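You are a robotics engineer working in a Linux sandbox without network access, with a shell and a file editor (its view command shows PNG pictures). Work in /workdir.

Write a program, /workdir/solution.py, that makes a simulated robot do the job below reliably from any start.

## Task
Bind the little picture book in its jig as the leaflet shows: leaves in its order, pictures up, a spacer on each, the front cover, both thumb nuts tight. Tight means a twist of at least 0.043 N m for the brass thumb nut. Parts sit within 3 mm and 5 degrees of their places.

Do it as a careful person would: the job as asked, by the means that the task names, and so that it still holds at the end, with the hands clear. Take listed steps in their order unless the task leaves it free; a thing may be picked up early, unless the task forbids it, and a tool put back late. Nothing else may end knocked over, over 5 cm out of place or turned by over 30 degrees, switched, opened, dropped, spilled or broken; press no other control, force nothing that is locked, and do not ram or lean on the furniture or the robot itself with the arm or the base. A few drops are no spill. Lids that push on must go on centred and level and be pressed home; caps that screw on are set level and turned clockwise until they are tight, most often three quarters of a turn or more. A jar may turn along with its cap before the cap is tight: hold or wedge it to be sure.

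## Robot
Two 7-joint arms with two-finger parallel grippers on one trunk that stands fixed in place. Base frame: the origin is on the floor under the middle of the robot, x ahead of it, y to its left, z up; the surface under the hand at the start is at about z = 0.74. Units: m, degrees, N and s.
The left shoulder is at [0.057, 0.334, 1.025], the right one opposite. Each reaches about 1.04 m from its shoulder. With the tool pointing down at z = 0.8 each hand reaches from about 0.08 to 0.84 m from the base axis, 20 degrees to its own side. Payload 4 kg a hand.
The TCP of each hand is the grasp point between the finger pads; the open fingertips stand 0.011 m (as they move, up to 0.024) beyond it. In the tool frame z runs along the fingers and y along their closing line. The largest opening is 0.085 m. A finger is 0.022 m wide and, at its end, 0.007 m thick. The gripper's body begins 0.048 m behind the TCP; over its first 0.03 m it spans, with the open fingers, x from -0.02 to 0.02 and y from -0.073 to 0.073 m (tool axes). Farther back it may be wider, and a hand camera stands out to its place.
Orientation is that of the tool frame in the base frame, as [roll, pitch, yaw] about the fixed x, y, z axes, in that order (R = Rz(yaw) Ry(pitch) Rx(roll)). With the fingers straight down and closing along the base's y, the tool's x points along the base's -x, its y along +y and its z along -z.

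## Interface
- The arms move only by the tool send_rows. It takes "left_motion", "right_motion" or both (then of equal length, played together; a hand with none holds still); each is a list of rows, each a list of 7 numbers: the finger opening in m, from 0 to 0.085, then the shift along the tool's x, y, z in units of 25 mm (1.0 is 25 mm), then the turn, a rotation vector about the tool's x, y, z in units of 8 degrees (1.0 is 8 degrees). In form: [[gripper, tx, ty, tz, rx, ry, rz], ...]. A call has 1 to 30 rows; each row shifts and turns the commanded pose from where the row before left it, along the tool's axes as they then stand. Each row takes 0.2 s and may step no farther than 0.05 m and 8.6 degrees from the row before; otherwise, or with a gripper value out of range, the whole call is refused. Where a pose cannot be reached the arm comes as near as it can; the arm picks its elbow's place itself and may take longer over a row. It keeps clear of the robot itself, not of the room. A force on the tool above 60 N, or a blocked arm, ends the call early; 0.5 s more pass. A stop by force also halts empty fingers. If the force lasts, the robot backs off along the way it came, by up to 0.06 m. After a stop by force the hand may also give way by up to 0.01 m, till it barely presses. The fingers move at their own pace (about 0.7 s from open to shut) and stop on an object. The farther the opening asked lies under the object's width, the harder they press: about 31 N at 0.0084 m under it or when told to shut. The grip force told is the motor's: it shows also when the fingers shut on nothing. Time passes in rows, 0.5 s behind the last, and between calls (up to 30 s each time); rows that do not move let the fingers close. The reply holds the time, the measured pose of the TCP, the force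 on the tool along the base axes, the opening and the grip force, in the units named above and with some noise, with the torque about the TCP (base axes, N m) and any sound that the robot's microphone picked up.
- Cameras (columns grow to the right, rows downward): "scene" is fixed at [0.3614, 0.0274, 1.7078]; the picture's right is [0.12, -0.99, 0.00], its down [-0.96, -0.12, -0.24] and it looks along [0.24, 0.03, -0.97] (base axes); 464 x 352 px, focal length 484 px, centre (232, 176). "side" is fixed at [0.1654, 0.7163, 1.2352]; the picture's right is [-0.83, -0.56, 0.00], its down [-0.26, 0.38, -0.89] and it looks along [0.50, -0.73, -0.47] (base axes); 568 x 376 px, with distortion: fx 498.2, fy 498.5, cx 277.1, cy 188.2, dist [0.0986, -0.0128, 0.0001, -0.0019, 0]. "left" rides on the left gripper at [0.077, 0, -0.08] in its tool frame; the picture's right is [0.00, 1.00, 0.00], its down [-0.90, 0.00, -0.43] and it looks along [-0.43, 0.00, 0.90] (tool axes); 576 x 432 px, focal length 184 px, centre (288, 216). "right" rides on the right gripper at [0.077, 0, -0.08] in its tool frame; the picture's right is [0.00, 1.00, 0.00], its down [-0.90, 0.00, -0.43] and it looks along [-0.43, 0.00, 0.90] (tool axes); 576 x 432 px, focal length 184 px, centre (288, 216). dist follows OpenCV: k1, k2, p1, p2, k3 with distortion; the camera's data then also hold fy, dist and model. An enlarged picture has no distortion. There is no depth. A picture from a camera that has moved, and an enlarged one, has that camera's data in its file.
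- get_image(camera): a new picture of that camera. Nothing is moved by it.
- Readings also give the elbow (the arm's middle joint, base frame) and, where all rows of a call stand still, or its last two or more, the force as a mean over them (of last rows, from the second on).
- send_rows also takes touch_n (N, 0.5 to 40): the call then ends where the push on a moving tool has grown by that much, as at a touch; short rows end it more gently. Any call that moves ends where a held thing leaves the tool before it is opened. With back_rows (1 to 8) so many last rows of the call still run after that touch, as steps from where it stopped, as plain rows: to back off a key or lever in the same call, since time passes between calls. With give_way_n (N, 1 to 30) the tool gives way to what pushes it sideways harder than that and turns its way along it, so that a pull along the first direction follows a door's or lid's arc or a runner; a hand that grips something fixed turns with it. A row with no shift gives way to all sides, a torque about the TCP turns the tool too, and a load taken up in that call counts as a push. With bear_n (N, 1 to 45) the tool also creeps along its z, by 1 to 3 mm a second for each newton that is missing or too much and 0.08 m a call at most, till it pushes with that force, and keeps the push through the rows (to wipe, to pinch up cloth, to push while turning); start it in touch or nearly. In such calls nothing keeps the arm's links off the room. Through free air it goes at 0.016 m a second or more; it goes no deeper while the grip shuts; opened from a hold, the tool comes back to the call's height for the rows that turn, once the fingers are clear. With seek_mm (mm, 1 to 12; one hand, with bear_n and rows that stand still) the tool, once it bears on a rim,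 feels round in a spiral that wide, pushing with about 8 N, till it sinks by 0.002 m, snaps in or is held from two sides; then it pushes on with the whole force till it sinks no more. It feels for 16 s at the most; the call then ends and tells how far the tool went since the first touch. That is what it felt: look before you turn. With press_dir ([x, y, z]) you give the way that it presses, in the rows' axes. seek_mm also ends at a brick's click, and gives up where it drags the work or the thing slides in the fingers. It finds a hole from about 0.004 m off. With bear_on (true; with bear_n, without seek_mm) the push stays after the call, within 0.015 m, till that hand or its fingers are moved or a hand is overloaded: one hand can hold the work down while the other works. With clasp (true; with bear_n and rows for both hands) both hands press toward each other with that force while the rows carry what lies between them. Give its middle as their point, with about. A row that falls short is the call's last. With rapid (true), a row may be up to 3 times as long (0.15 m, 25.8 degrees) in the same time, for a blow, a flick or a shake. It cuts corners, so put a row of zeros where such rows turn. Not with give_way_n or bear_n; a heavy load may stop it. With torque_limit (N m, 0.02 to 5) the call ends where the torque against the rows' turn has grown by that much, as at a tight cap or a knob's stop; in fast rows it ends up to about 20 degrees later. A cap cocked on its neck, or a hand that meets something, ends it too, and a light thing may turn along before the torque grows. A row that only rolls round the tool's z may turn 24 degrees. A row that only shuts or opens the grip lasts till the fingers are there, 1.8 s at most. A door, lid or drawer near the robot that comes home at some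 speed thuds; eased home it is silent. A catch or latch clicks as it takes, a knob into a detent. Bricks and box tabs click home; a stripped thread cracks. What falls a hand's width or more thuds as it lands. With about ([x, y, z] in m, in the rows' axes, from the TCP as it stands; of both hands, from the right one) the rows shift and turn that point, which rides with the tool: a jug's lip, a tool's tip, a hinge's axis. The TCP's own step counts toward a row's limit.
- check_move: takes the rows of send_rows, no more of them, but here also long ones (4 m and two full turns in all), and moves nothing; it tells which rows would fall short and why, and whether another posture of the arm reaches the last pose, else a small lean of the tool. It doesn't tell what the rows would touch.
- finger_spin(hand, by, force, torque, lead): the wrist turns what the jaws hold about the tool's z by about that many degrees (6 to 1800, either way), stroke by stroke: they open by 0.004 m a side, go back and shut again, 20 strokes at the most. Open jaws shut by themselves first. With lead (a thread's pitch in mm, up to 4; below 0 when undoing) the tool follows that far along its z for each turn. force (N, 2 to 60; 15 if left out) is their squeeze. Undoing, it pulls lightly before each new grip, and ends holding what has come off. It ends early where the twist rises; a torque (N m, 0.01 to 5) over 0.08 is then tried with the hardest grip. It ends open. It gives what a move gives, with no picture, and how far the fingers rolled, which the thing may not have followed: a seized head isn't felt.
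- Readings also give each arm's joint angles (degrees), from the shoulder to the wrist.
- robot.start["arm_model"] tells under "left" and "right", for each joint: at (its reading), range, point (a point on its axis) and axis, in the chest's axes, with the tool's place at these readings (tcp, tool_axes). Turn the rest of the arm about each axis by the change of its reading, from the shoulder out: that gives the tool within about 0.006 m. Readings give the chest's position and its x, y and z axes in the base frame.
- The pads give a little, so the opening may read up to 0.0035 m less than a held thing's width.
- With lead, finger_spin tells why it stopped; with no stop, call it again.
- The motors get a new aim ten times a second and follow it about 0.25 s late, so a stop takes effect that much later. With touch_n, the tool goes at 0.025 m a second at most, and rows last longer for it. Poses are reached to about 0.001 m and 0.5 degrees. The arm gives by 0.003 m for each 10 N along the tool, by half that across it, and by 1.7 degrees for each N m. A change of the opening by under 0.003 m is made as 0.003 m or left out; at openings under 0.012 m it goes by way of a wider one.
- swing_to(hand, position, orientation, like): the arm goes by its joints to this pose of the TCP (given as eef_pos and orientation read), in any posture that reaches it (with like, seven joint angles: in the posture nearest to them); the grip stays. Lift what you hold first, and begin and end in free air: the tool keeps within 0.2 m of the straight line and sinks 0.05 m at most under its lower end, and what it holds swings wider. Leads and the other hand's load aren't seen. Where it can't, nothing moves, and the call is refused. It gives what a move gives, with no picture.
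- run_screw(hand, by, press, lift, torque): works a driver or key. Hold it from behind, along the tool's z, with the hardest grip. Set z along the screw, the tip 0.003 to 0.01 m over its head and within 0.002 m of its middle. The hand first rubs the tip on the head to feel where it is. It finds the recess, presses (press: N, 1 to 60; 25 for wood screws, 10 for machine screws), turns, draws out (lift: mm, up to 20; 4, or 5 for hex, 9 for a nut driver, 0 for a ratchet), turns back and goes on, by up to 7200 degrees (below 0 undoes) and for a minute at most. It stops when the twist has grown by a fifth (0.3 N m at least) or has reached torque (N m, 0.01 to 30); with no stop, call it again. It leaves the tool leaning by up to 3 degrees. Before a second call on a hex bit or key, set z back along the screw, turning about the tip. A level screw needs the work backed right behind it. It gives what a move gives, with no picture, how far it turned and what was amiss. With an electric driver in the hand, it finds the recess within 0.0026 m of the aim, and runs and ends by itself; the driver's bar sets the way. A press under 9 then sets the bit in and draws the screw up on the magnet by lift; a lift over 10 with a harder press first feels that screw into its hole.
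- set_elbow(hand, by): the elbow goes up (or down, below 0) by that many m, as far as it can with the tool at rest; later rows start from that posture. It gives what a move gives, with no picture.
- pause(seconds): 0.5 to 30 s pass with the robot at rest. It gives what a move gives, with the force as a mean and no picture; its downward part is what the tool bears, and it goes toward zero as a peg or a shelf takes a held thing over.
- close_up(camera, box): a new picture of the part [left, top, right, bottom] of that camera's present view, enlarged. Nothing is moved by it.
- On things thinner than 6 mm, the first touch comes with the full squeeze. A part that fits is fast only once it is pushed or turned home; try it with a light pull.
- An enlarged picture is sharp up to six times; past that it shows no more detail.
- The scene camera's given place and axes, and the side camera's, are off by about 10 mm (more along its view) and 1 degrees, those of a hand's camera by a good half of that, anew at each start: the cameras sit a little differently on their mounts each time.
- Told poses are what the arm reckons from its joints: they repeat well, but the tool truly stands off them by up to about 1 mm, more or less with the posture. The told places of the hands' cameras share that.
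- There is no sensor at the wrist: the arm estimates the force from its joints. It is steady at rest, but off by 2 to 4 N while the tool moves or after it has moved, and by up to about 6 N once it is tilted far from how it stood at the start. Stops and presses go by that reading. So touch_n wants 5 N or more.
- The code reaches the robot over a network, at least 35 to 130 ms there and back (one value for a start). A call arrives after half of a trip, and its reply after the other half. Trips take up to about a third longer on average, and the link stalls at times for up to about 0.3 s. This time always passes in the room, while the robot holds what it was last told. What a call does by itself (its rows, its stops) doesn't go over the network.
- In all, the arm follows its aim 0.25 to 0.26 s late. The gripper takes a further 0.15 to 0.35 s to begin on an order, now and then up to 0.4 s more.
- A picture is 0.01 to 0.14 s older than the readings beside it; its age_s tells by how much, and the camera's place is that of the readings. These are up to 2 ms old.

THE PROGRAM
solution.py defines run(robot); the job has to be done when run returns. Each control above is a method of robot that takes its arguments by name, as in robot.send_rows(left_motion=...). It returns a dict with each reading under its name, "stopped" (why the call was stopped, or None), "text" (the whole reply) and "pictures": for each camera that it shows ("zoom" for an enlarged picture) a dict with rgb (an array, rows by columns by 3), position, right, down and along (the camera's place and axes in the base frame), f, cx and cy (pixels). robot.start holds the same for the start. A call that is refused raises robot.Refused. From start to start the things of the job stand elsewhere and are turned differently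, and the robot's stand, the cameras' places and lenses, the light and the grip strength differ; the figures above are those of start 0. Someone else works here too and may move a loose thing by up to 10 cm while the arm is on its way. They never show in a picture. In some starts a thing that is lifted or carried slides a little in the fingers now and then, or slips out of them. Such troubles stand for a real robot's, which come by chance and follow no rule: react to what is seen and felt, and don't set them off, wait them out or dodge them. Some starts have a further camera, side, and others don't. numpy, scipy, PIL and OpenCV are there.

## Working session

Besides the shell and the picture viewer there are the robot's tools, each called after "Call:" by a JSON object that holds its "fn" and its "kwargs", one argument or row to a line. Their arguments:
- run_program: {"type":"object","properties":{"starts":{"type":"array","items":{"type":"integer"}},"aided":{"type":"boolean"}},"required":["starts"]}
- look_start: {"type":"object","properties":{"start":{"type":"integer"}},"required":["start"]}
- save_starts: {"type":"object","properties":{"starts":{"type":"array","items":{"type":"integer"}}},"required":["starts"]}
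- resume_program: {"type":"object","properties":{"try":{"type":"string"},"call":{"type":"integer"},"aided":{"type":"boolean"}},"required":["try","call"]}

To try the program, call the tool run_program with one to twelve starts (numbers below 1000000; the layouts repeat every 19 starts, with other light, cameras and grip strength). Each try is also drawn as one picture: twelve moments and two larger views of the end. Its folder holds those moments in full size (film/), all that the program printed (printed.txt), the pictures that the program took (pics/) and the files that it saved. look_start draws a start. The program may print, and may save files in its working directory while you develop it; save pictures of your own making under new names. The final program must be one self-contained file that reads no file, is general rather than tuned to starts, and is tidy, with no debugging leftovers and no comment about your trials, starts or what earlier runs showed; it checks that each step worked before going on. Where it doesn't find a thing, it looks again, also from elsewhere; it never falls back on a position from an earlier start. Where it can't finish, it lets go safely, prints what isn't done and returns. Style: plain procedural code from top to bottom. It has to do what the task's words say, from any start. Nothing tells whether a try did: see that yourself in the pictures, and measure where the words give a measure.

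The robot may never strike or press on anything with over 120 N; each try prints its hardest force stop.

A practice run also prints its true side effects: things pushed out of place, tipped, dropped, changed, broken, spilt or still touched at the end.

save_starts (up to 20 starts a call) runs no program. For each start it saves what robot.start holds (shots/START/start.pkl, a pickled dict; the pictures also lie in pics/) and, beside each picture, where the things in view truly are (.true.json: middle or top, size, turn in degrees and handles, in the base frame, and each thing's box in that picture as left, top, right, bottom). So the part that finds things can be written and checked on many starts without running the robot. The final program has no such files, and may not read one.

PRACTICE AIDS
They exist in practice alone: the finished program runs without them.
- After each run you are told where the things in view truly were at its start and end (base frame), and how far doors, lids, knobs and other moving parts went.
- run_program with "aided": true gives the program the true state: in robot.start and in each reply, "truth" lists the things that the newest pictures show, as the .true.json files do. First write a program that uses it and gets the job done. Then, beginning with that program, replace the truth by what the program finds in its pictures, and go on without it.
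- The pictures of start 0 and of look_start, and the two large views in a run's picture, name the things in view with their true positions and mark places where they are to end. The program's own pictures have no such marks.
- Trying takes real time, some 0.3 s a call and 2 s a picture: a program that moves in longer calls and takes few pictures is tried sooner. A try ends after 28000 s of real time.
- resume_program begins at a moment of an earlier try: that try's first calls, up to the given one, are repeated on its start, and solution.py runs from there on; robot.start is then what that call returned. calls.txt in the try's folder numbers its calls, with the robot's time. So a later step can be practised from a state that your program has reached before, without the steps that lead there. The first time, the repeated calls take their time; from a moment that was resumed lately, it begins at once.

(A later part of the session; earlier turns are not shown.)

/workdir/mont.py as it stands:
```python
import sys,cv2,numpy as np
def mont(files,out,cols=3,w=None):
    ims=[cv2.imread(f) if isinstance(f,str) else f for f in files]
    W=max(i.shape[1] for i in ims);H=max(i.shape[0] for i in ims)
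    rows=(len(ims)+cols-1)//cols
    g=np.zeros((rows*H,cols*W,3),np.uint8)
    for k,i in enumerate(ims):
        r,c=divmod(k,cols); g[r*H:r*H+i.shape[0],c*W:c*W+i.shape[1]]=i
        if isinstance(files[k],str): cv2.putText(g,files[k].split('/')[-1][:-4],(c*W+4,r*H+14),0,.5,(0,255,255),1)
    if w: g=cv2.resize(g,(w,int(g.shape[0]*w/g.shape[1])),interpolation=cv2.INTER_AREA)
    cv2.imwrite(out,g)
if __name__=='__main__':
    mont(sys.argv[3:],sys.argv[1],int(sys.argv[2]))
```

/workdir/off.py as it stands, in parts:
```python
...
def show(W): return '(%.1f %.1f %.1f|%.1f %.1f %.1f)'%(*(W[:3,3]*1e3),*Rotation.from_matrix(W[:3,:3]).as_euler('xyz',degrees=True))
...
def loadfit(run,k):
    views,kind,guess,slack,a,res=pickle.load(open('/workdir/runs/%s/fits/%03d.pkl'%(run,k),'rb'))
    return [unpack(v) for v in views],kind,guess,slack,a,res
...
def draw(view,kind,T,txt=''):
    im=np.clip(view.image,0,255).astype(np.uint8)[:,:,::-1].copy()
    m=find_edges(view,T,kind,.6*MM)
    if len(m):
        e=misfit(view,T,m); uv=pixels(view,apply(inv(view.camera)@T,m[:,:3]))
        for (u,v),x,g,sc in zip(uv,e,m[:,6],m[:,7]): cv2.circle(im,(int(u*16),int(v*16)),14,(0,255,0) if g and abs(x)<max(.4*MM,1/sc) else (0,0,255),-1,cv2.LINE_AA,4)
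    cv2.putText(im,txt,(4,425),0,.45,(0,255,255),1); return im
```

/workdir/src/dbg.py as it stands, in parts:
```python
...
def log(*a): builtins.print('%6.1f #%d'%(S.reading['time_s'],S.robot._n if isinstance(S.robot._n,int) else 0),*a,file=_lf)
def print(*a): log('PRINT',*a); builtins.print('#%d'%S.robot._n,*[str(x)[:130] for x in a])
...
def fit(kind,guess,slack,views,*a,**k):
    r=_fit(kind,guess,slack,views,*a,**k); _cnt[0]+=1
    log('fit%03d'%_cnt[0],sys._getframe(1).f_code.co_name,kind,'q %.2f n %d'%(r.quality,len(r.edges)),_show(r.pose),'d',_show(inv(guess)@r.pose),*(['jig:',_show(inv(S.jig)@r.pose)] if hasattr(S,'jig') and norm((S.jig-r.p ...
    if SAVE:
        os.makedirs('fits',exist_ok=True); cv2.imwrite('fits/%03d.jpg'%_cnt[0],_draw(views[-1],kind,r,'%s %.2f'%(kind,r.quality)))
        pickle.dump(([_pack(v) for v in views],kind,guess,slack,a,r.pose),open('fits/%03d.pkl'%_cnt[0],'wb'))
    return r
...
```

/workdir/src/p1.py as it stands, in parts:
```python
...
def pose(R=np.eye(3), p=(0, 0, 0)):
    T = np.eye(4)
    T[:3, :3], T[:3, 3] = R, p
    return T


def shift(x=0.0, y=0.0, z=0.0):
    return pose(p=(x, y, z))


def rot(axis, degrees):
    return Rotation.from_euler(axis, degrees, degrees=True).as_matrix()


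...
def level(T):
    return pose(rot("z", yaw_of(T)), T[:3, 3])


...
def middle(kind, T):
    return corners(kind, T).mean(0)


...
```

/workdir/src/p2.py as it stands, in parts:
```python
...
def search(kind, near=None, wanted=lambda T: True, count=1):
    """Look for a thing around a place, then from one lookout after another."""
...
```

View /tmp/m.png

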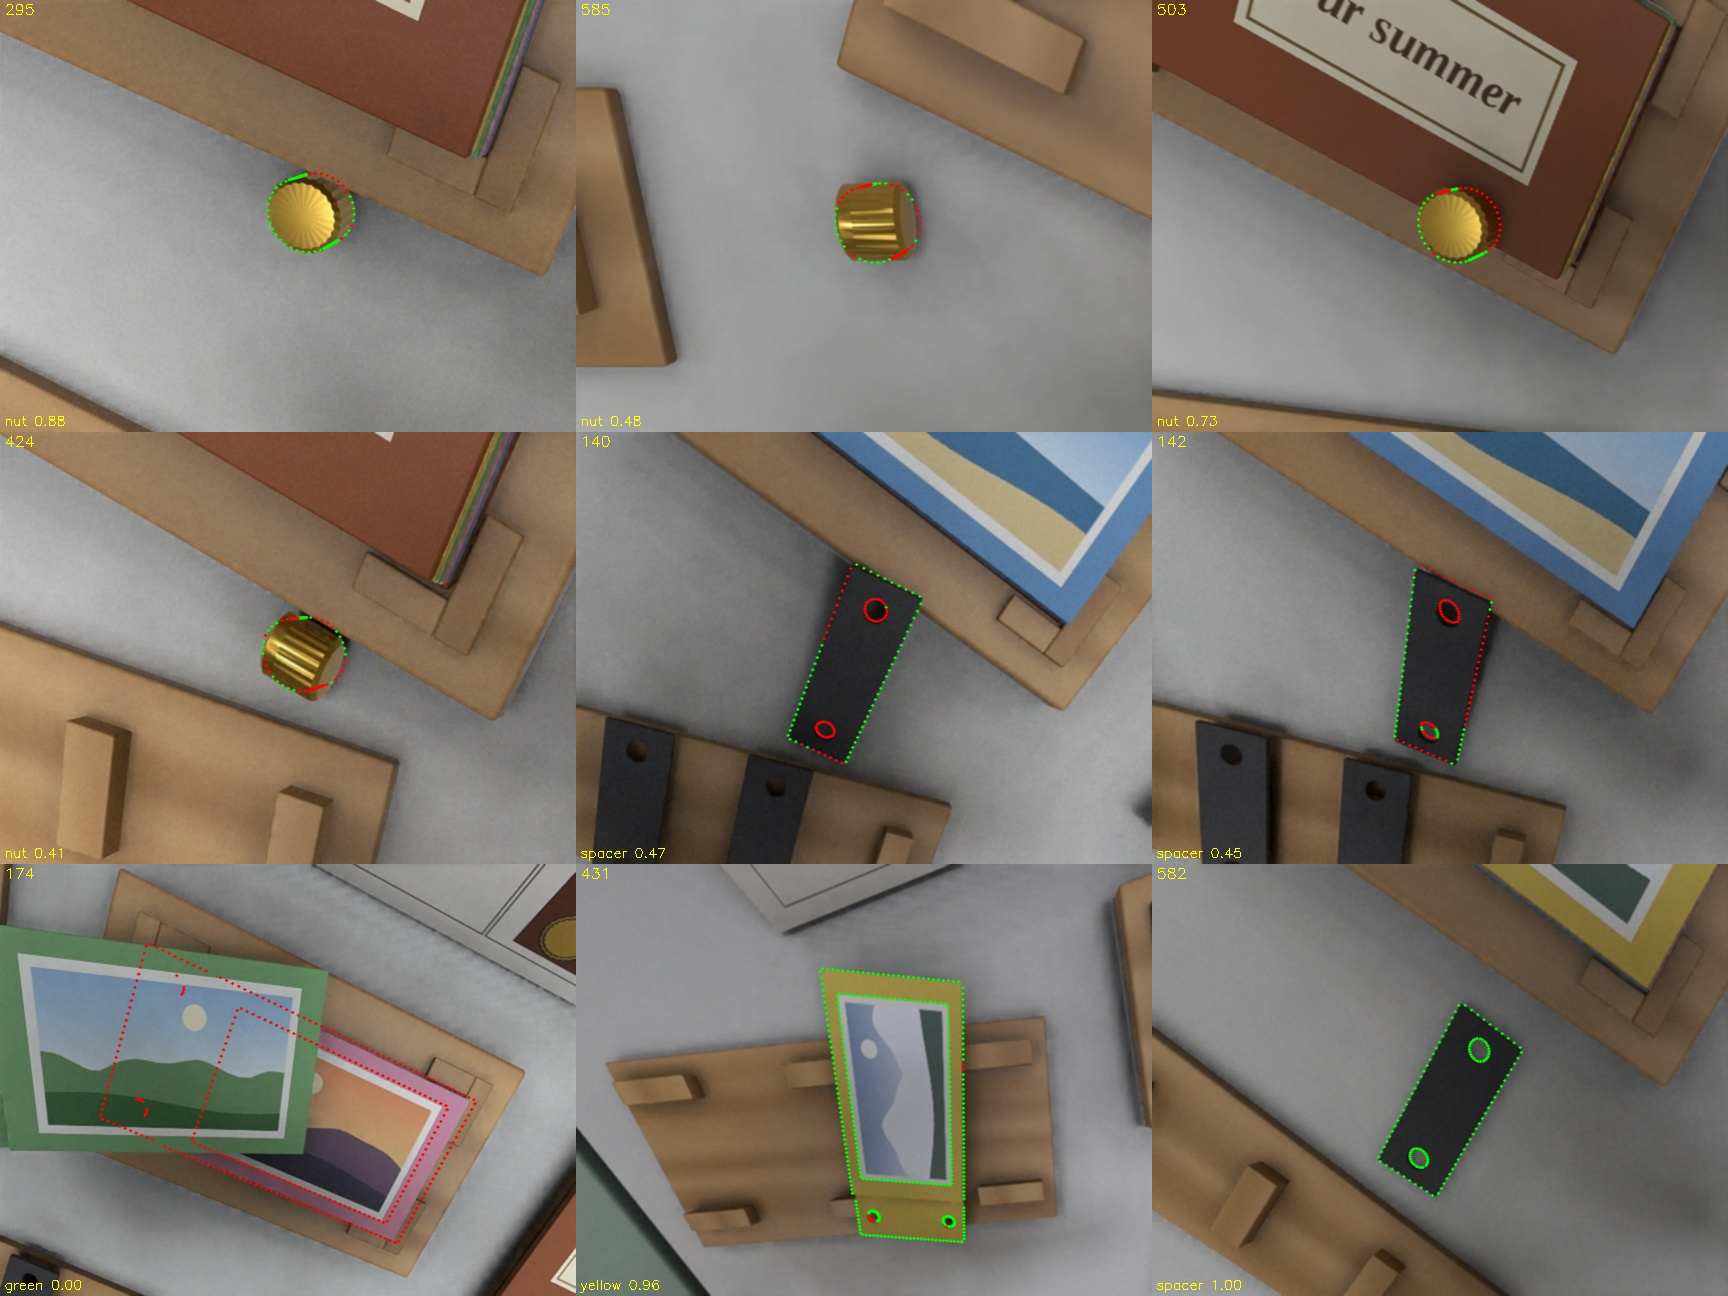

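```bash
cd /workdir && awk '{n=substr($2,2)+0} n>=1594 && n<=1598' runs/035_start46/log.txt | cut -c1-200;  awk '{n=substr($2,2)+0} n>=1180 && n<=1184' runs/035_start46/log.txt | cut -c1-200; echo; awk '{n=substr($2,2)+0} n>=1026 && n<=1033' runs/034_start35/log.txt | cut -c1-200; echo; awk '{n=substr($2,2)+0} n>=915 && n<=1070' runs/035_start52/log.txt | grep -E "NUTZ|TAKE|PRINT|fit_top|TIP" | cut -c1-170 | tail -32;  awk '{n=substr($2,2)+0} n>=1062 && n<=1068' runs/035_start52/log.txt | cut -c1-200
```

```text
2045.9 #1594   mv l 1 (523.2 -31.7 799.2|-178.9 -0.3 -4.2) err [-0.01  0.72 -0.22] F [2.1, 1.2, 1.5] w 0.0285 0.1  
2045.9 #1594 TAKE fetch_home spacer left (523.3 -31.6 740.0|-0.2 -0.8 86.0) grip (-0.0 0.0 24.4|-180.0 0.0 -90.0) w 21.0
2046.7 #1595   mv l 1 (523.7 -32.2 786.7|-179.0 -0.3 -4.2) err [ 0.47 -0.06  0.28] F [2.2, 1.4, 0.9] w 0.0285 0.1  
2047.9 #1596   mv l 3 (523.0 -31.6 777.5|-178.9 -0.3 -4.2) err [-0.23  0.54 -0.92] F [2.4, 1.4, 0.7] w 0.0285 0.0  
2049.5 #1597   mv l 5 (523.1 -31.7 765.2|-178.9 -0.3 -4.2) err [-0.35  0.75 -0.06] F [1.5, 1.3, 1.3] w 0.0285 0.0 {'touch_n': 6} 
2050.9 #1598   mv l 2 (523.7 -32.0 766.4|-179.0 -0.3 -3.7) err [0.29 0.37 1.15] F [1.3, 0.8, 3.0] w 0.0173 0.1  
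2050.9 #1598 PRINT Setback: the fingers missed the spacer
2050.9 #1598 STATE e1598
1427.6 #1180   mv l 1 (525.0 4.6 800.9|178.5 -0.1 -4.0) err [ 0.38 -0.06  1.41] F [1.1, -0.7, -0.6] w 0.028 0.0  
1427.6 #1180 TAKE fetch_home spacer left (524.5 3.0 739.1|0.1 1.6 86.0) grip (-0.0 -0.0 25.4|-180.0 0.0 -90.0) w 21.0
1428.4 #1181   mv l 1 (524.2 4.2 786.4|178.5 0.0 -3.9) err [-0.38  0.11 -0.1 ] F [2.0, -0.5, 2.5] w 0.028 0.0  
1429.6 #1182   mv l 3 (525.2 3.8 778.9|178.5 -0.1 -3.9) err [ 0.62 -0.29  0.4 ] F [2.2, 0.2, 1.6] w 0.028 0.1  
1431.2 #1183   mv l 5 (524.6 4.5 764.4|178.5 0.0 -3.9) err [0.6  0.53 0.24] F [1.8, 0.2, 1.7] w 0.028 0.1 {'touch_n': 6} 
1432.5 #1184   mv l 2 (525.2 4.3 766.7|178.5 -0.1 -3.9) err [1.14 0.27 2.52] F [1.6, -0.3, 3.8] w 0.0168 0.1  
1432.5 #1184 PRINT Setback: the fingers missed the spacer
1432.5 #1184 STATE e1184

1152.2 #1026 fit375 pick_flat spacer q 1.00 n 126 (523.9 45.8 739.8|-0.1 -0.2 100.1) d (0.0 0.5 -0.4|0.1 0.0 -0.0)
1153.0 #1027   mv l 1 (522.9 45.5 783.4|-179.8 0.0 9.8) err [-0.89 -0.18 -0.15] F [-0.3, -0.1, 1.9] w 0.0285 0.0  
1154.2 #1028   mv l 3 (523.3 45.9 774.9|-179.8 -0.1 10.3) err [-0.49  0.22 -0.65] F [-0.4, -1.1, 2.2] w 0.0285 0.0  
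1155.8 #1029   mv l 5 (524.0 45.4 763.6|-179.9 -0.1 10.2) err [-0.26 -0.13  1.47] F [-1.9, 1.2, 6.4] w 0.0285 0.0 {'touch_n': 6} 
1156.5 #1030   mv l 1 (524.0 45.4 763.7|-179.8 -0.1 10.2) err [ 0.   0.  -0.9] F [-1.1, 0.6, 3.3] w 0.0285 0.2  
1158.2 #1031   mv l 2 (523.9 45.2 764.3|-179.8 0.0 10.2) err [-0.1  -0.2  -0.21] F [-1.0, 0.3, 2.5] w 0.0207 20.2  
1159.4 #1032   mv l 3 (523.7 45.5 783.7|-179.8 0.0 10.2) err [-0.29  0.12 -0.79] F [-0.4, 0.3, 0.4] w 0.0207 20.2  
1159.4 #1033 fit376 in_hand spacer q 0.92 n 81 (523.9 45.7 759.5|0.1 0.4 100.4) d (0.1 -0.1 0.1|0.3 0.7 0.2)

1145.2 #922 fit269 fit_top cover q 0.99 n 227 (609.6 37.9 779.0|-0.7 0.5 90.1) d (0.8 0.7 -0.5|-0.7 0.5 0.1) jig: (0.8 0.7 17.5|-0.7 0.5 0.1)
1156.8 #928 TAKE pick_nut nut left (551.1 -70.5 741.1|-0.0 -0.0 0.0) grip (0.0 0.0 26.9|180.0 0.0 0.0) w 13.6
1163.5 #933 PRINT Setback: the left hand was stopped: stopped in row 3 (left hand): the held thing left the tool; the commanded pose is now the measured one
1181.9 #946 fit272 fit_top cover q 0.99 n 228 (609.7 37.9 778.8|-0.7 0.5 90.1) d (0.7 0.6 -0.8|-0.7 0.5 0.1) jig: (0.7 0.6 17.2|-0.7 0.5 0.1)
1268.9 #1039 fit365 fit_top cover q 0.99 n 227 (609.6 37.8 778.7|-0.7 0.5 90.0) d (0.8 0.7 -0.7|-0.7 0.5 0.1) jig: (0.8 0.7 17.3|-0.7 0.5 0.1)
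1272.6 #1042 TAKE pick_nut nut right (501.1 -256.3 738.1|-0.0 -0.0 -0.0) grip (0.0 0.0 26.9|180.0 0.0 -45.0) w 13.6
1284.6 #1053 TIP [-0.5  0.5  0. ] z 790.76
1290.0 #1057 NUTZ (625.1 36.6 789.2|0.1 -0.1 142.8)
1291.6 #1062 TIP [-0.4  0.1  0. ] z 789.21
1296.2 #1065 NUTZ (630.0 36.9 788.4|-0.0 0.1 142.8)
1296.2 #1066 fit372 fit_top cover q 0.51 n 54 (609.9 39.2 779.5|-0.1 0.1 89.6) d (2.3 0.1 0.2|-0.1 0.1 -0.2) jig: (2.3 0.1 18.2|-0.1 0.1 -0.2)
1297.7 #1068 fit373 fit_top cover q 0.47 n 50 (610.9 36.5 779.9|0.4 -0.2 89.4) d (-0.4 -0.9 0.6|0.4 -0.2 -0.4) jig: (-0.4 -0.9 18.6|0.4 -0.2 -0.4)
1291.6 #1062 TIP [-0.4  0.1  0. ] z 789.21
1292.9 #1063   mv r 1 (629.8 36.6 822.8|-179.9 0.2 98.0) err [-0.21 -0.38 -0.3 ] F [-2.5, 0.2, 0.9] w 0.0133 17.2  
1293.9 #1064   mv r 2 (630.3 36.9 816.6|180.0 0.2 97.9) err [ 0.29 -0.08 -0.5 ] F [-2.9, 0.6, 3.2] w 0.0133 17.5  
1296.2 #1065   mv r 8 (630.4 37.0 814.8|180.0 0.2 97.9) err [ 0.66 -0.06  4.75] F [-3.2, 0.5, 4.0] w 0.0133 18.1 {'touch_n': 6} stopped in row 8 (right hand): the force on the tool changed by as much 
1296.2 #1065 NUTZ (630.0 36.9 788.4|-0.0 0.1 142.8)
1296.2 #1066 fit372 fit_top cover q 0.51 n 54 (609.9 39.2 779.5|-0.1 0.1 89.6) d (2.3 0.1 0.2|-0.1 0.1 -0.2) jig: (2.3 0.1 18.2|-0.1 0.1 -0.2)
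1297.7 #1067   mv r 3 (630.6 36.6 820.6|180.0 0.1 98.0) err [ 0.2 -0.4 -0.2] F [-3.0, 0.3, 0.6] w 0.0133 17.7  
1297.7 #1068 fit373 fit_top cover q 0.47 n 50 (610.9 36.5 779.9|0.4 -0.2 89.4) d (-0.4 -0.9 0.6|0.4 -0.2 -0.4) jig: (-0.4 -0.9 18.6|0.4 -0.2 -0.4)
```

```bash
cd /workdir && cat > nutstat.py <<'E'
import sys,re
for d in sys.argv[1:]:
    L=open(d+'/log.txt').read().split('\n'); out=[]; 
    for i,l in enumerate(L):
        if 'PLAN nut' in l and out: print(d[5:],' '.join(out)); out=[]
        if ' TIP ' in l: z=float(l.split()[-1]); 
        if 'NUTZ' in l and 'touch_n' in L[i-1]+L[i-2]:
            m=L[i-1] if 'touch_n' in L[i-1] else L[i-2]
            out.append('%s %+.1f(F%s)'%(l.split()[1],float(re.search(r' ([\d.]+)\|',l).group(1))-z,re.search(r'F \[.*?, .*?, (.*?)\]',m).group(1)))
        if out and ('fit_top' in l or 'fit_cover' in l) and 'NUTZ' in ''.join(L[i-3:i]): out.append('q'+l.split()[6]+l.split('jig:')[1])
E
python3 nutstat.py runs/033_* runs/034_start32 runs/035_*
```

```text
033_start20 #466 +0.4(F0.9) #474 -2.2(F2.9)
033_start20 #543 +0.1(F2.7) #551 -2.3(F2.9)
033_start25 #381 -0.4(F-0.4) #390 -2.0(F5.0)
033_start25 #493 +0.0(F1.4) #502 -2.2(F5.8)
033_start26 #343 +0.0(F-0.7) #351 -2.1(F-1.1)
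033_start26 #420 -0.8(F-2.3) #428 -2.4(F-1.0)
033_start30 #333 -0.1(F1.1) #342 -2.1(F5.6)
033_start30 #411 -0.0(F2.2) #419 -2.4(F0.3)
033_start31 #373 -0.0(F0.9) #381 -2.1(F1.4)
033_start31 #450 -0.3(F1.8) #459 -2.0(F5.5)
033_start37 #377 -2.2(F1.4) #386 -2.4(F5.3)
033_start37 #455 -0.0(F0.9) #463 -2.3(F1.6)
033_start39 #331 -0.2(F0.7) #339 -2.0(F-1.2)
033_start39 #408 +0.3(F0.5) #416 -2.1(F-0.3)
033_start40 #340 +0.8(F0.5) #349 -1.9(F4.1)
033_start40 #469 +0.7(F0.8) #478 -2.1(F6.2)
034_start32 #1156 +0.3(F-0.9) #1165 -2.2(F4.2)
034_start32 #1278 +2.0(F-0.8) #1286 -2.5(F-0.4)
035_start41 #792 +0.5(F0.5) #801 -2.2(F4.4)
035_start43 #1195 +0.4(F2.0) #1204 -2.4(F7.4)
035_start44 #681 +0.7(F2.2) #690 -2.4(F7.1)
035_start44 #803 +1.0(F3.9) #811 -2.3(F2.5)
035_start47 #996 +0.5(F0.7) #1005 -2.3(F5.5)
035_start52 #1057 -1.6(F8.5) #1065 -0.8(F4.0) q0.51 (2.3 0.1 18.2|-0.1 0.1 -0.2) q0.47 (-0.4 -0.9 18.6|0.4 -0.2 -0.4) #1080 +1.0(F4.0)
035_start53 #991 +2.4(F-1.8) #1000 -2.0(F4.2)
035_start53 #1244 +0.6(F-0.6) #1253 -2.3(F4.3)
035_start55 #1054 -0.0(F1.2) #1063 -2.1(F7.2)
035_start55 #1137 -0.1(F5.0) #1146 -2.3(F6.8)
```

```bash
cd /workdir && awk '{n=substr($2,2)+0} n>=1042 && n<=1062' runs/035_start52/log.txt | cut -c1-230; python3 mont.py /tmp/m.png 3 runs/035_start52/fits/{368,370,372,373,374}.jpg $(grep " examine " runs/035_start52/log.txt | awk '{n=substr($2,2)+0} n>=880' | head -1 | awk '{print "runs/035_start52/fits/" substr($3,4) ".jpg"}')
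```

```text
1272.6 #1042 fit366 pick_nut nut q 0.96 n 69 (501.1 -256.3 738.1|-0.0 -0.0 -0.0) d (0.1 1.9 0.0|-0.0 -0.0 -0.0)
1272.6 #1042 TAKE pick_nut nut right (501.1 -256.3 738.1|-0.0 -0.0 -0.0) grip (0.0 0.0 26.9|180.0 0.0 -45.0) w 13.6
1273.5 #1043   mv r 1 (500.3 -255.6 786.2|-179.9 0.1 -45.0) err [-0.8   0.75 -0.84] F [-1.3, -0.7, 3.7] w 0.026 0.1  
1274.7 #1044   mv r 3 (500.9 -256.2 778.6|-179.9 0.1 -45.0) err [-0.2   0.15 -0.44] F [-1.5, -0.3, 3.6] w 0.026 0.1  
1276.3 #1045   mv r 5 (500.6 -255.9 764.7|-179.9 0.1 -44.9) err [-0.68  0.58 -0.73] F [-1.8, 0.8, 3.5] w 0.026 0.0 {'touch_n': 6} 
1277.9 #1046   mv r 2 (500.7 -255.9 764.5|-179.9 0.1 -44.9) err [-0.51  0.52 -0.86] F [-1.8, 1.0, 3.5] w 0.0135 18.1  
1279.1 #1047   mv r 3 (501.6 -256.0 785.1|-179.8 0.1 -44.9) err [ 0.44  0.37 -0.17] F [-0.7, 1.6, -0.5] w 0.0135 18.2  
1279.1 #1048 fit367 in_hand nut q 0.95 n 24 (501.3 -255.9 758.4|-0.2 -0.0 -0.0) d (-0.2 0.7 0.0|-0.0 -0.0 -0.0)
1280.4 #1049   mv r 2 (500.8 -256.1 828.4|-179.9 0.1 -45.0) err [-0.4   0.23 -0.01] F [-1.0, -0.2, -0.7] w 0.0135 18.3  
1284.6 #1050   mv r 18 (632.1 25.3 829.4|179.9 0.0 97.9) err [-0.27  0.13 -1.75] F [-1.4, -0.3, 1.5] w 0.0133 18.0  
1284.6 #1051 fit368 in_hand nut q 0.91 n 23 (632.2 24.7 803.8|-0.3 0.2 142.7) d (-0.0 -0.0 0.0|-0.0 -0.0 -0.0) jig: (-12.3 -22.0 42.4|-0.3 0.2 52.8)
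1284.6 #1052 fit369 measure_jig jig q 1.00 n 124 (609.8 36.9 761.4|0.0 -0.0 89.9) d (-0.1 0.5 -0.1|0.0 -0.0 -0.1)
1284.6 #1053 TIP [-0.5  0.5  0. ] z 790.76
1285.8 #1054   mv r 1 (625.8 36.0 825.4|-179.8 0.1 97.8) err [ 0.48 -0.8  -0.75] F [-0.9, 0.0, 2.0] w 0.0133 17.8  
1286.8 #1055   mv r 2 (625.4 36.9 819.5|-179.7 0.2 97.9) err [ 0.08  0.1  -0.65] F [-1.5, 0.0, 3.0] w 0.0133 17.8  
1289.2 #1056   mv r 9 (625.7 36.5 815.5|-179.8 0.1 97.8) err [ 0.45 -0.21  3.76] F [-1.6, -0.7, 8.5] w 0.0133 18.2 {'touch_n': 6} 
1290.0 #1057   mv r 1 (625.6 36.7 815.6|-179.7 0.1 97.9) err [-0.1  0.2  0.1] F [-0.6, 0.2, 3.5] w 0.0133 17.8  
1290.0 #1057 NUTZ (625.1 36.6 789.2|0.1 -0.1 142.8)
1290.8 #1058   mv r 1 (626.1 36.2 827.8|-179.7 0.2 97.8) err [ 0.41 -0.32 -0.61] F [-0.7, 0.8, 1.7] w 0.0133 17.9  
1291.6 #1059   mv r 1 (631.9 25.5 831.5|-179.7 0.1 97.9) err [0.05 0.47 0.44] F [-2.8, 0.8, 1.4] w 0.0133 17.9  
1291.6 #1060 fit370 in_hand nut q 0.91 n 23 (632.2 24.9 805.2|0.2 0.1 142.8) d (0.0 0.0 0.0|-0.0 -0.0 -0.0) jig: (-11.9 -22.4 43.8|0.2 0.1 52.9)
1291.6 #1061 fit371 measure_jig jig q 1.00 n 126 (610.0 36.9 761.3|0.0 -0.0 89.8) d (-0.0 -0.2 -0.1|0.0 -0.0 -0.0)
1291.6 #1062 TIP [-0.4  0.1  0. ] z 789.21
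```

View /tmp/m.png

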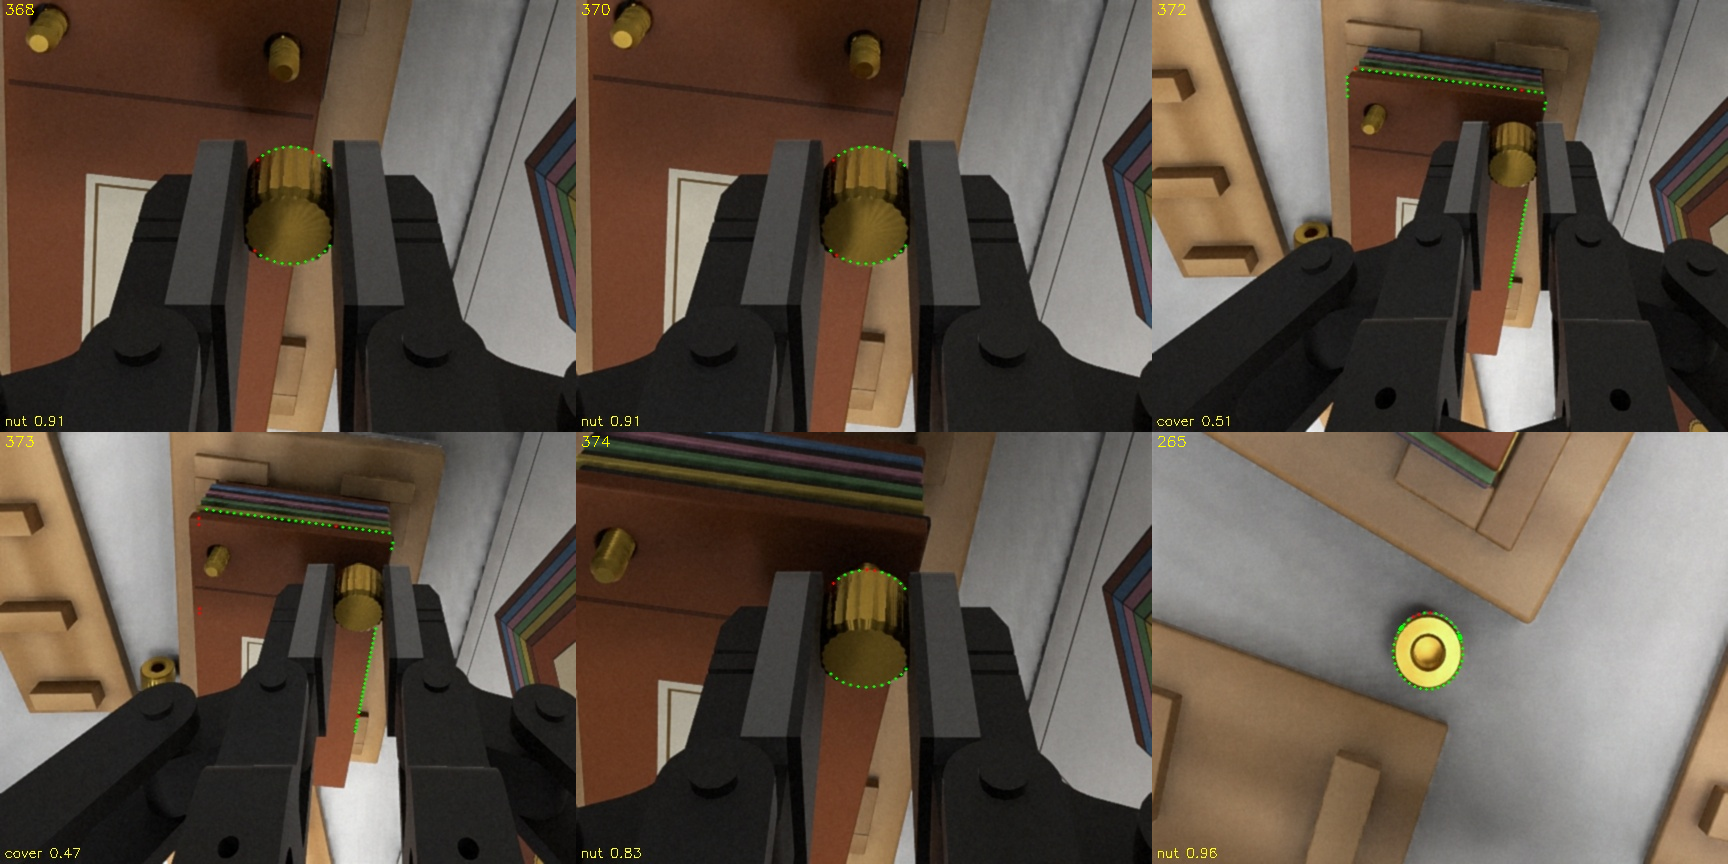

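```bash
cd /workdir && cat > /tmp/t.py <<'E'
exec(open('/workdir/off.py').read())
from mont import mont
import re
ims=[]
a=loadfit('035_start52',372); b=loadfit('035_start52',373)
for sl in ((.3,.3,8,3,3,.3),(.2,.2,8,.1,.1,.1)):
    r=fit('cover',a[5],sl,b[0]); print('pull',r.quality,show(inv(a[5])@r.pose))
v,k,g,sl,aa,res=loadfit('035_start54',142); print(show(res))
for rx,ry in product((-20,0,20),(-20,0,20)):
    G=pose(level(res)[:3,:3]@rot('xy',(rx,ry)),res[:3,3]); r=fit(k,G,sl,v,*aa); print(rx,ry,'%.2f'%r.quality,show(r.pose))
for run,n in (('035_start43',585),('035_start52',424),('035_start52',267),('035_start41',295),('035_start43',503)):
    v,k,g,sl,aa,res=loadfit(run,n); c=middle('nut',res); out=[]
    for R in [np.eye(3)]+[rot('yz',(90,y)) for y in range(0,180,30)]:
        G=pose(R,c)@shift(z=-.006); r=fit('nut',G,(8,8,8,20 if R[2,2]<.5 else .1,.1,.1),v,(4,2.5,1.5,.8,.6)); out.append(r)
    print(run,n,['%.2f'%r.quality for r in out]); r=max(out,key=lambda r:r.quality); print(middle('nut',r.pose)*1e3,r.pose[:3,2])
    if n in(585,424): ims+=[draw(x,'nut',r.pose) for x in v]
mont(ims,'/tmp/m.png',3)
E
python3 /tmp/t.py; grep -A1 "DROPPED spacer" runs/035_start54/log.txt | cut -c1-260; grep wide runs/035_start48/log.txt | awk '{n=substr($2,2)+0} n>=495 && n<=600' | tr '\n' ' '; grep wide runs/035_start47/log.txt | awk '{n=substr($2,2)+0} n>=1050 && n<=1120' | tr '\n' ' '
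```

```text
pull 0.48410061699098245 (-0.0 -0.0 5.6|0.5 -0.1 0.0)
pull 0.510879848628193 (0.0 -0.0 5.6|0.0 -0.0 0.0)
(539.8 -25.1 749.1|-19.0 3.6 98.6)
-20 -20 0.44 (539.9 -25.1 749.1|-19.0 -0.4 99.7)
-20 0 0.46 (539.8 -25.1 749.1|-19.0 3.7 98.6)
-20 20 0.47 (539.8 -25.1 749.2|-18.9 4.8 98.2)
0 -20 0.21 (537.4 -25.3 750.7|-6.5 -15.7 99.8)
0 0 0.45 (539.9 -25.1 749.2|-18.8 3.7 98.5)
0 20 0.47 (539.8 -25.1 749.3|-18.6 5.9 98.0)
20 -20 0.16 (536.3 -24.0 743.8|17.4 -22.3 101.3)
20 0 0.20 (540.4 -26.3 739.1|13.8 7.2 97.4)
20 20 0.21 (540.4 -26.5 738.9|14.0 16.1 99.6)
035_start43 585 ['0.48', '0.42', '0.47', '0.25', '0.77', '0.77', '0.27']
[ 535.69 -156.89  746.83] [-0.38  0.92  0.  ]
035_start52 424 ['0.39', '0.53', '0.31', '0.80', '0.81', '0.61', '0.50']
[551.58 -56.79 746.65] [0.02 1.   0.  ]
035_start52 267 ['0.74', '0.31', '0.31', '0.32', '0.40', '0.38', '0.36']
[551.57 -70.81 747.08] [0. 0. 1.]
035_start41 295 ['0.88', '0.36', '0.36', '0.33', '0.32', '0.42', '0.32']
[605.11 -87.79 746.19] [-0.  0.  1.]
035_start43 503 ['0.72', '0.39', '0.34', '0.35', '0.32', '0.38', '0.33']
[584.89 -46.65 790.03] [0. 0. 1.]
 251.0 #226 DROPPED spacer 4 6 (590.2 18.1 808.6|0.1 0.2 93.4)
 251.0 #227 TRUTH [('card spacer', [0.455, 0.055, 0.755], -73.0, 0), ('card spacer', [0.467, 0.013, 0.755], -73.0, 0), ('card spacer', [0.48, -0.029, 0.755], -73.0, 0), ('card spacer', [0.54, -0.026, 0.751], -81.0, 19)]
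 610.5 #509 wide509  614.9 #520 wide520  619.9 #531 wide531  627.7 #542 wide542  639.0 #554 wide554  649.4 #566 wide566  654.9 #577 wide577  663.3 #589 wide589  668.5 #592 wide592 1464.1 #1072 wide1072 1472.9 #1081 wide1081 1481.7 #1090 wide1090 1485.5 #1098 wide1098 1492.6 #1107 wide1107 1497.0 #1115 wide1115 
```

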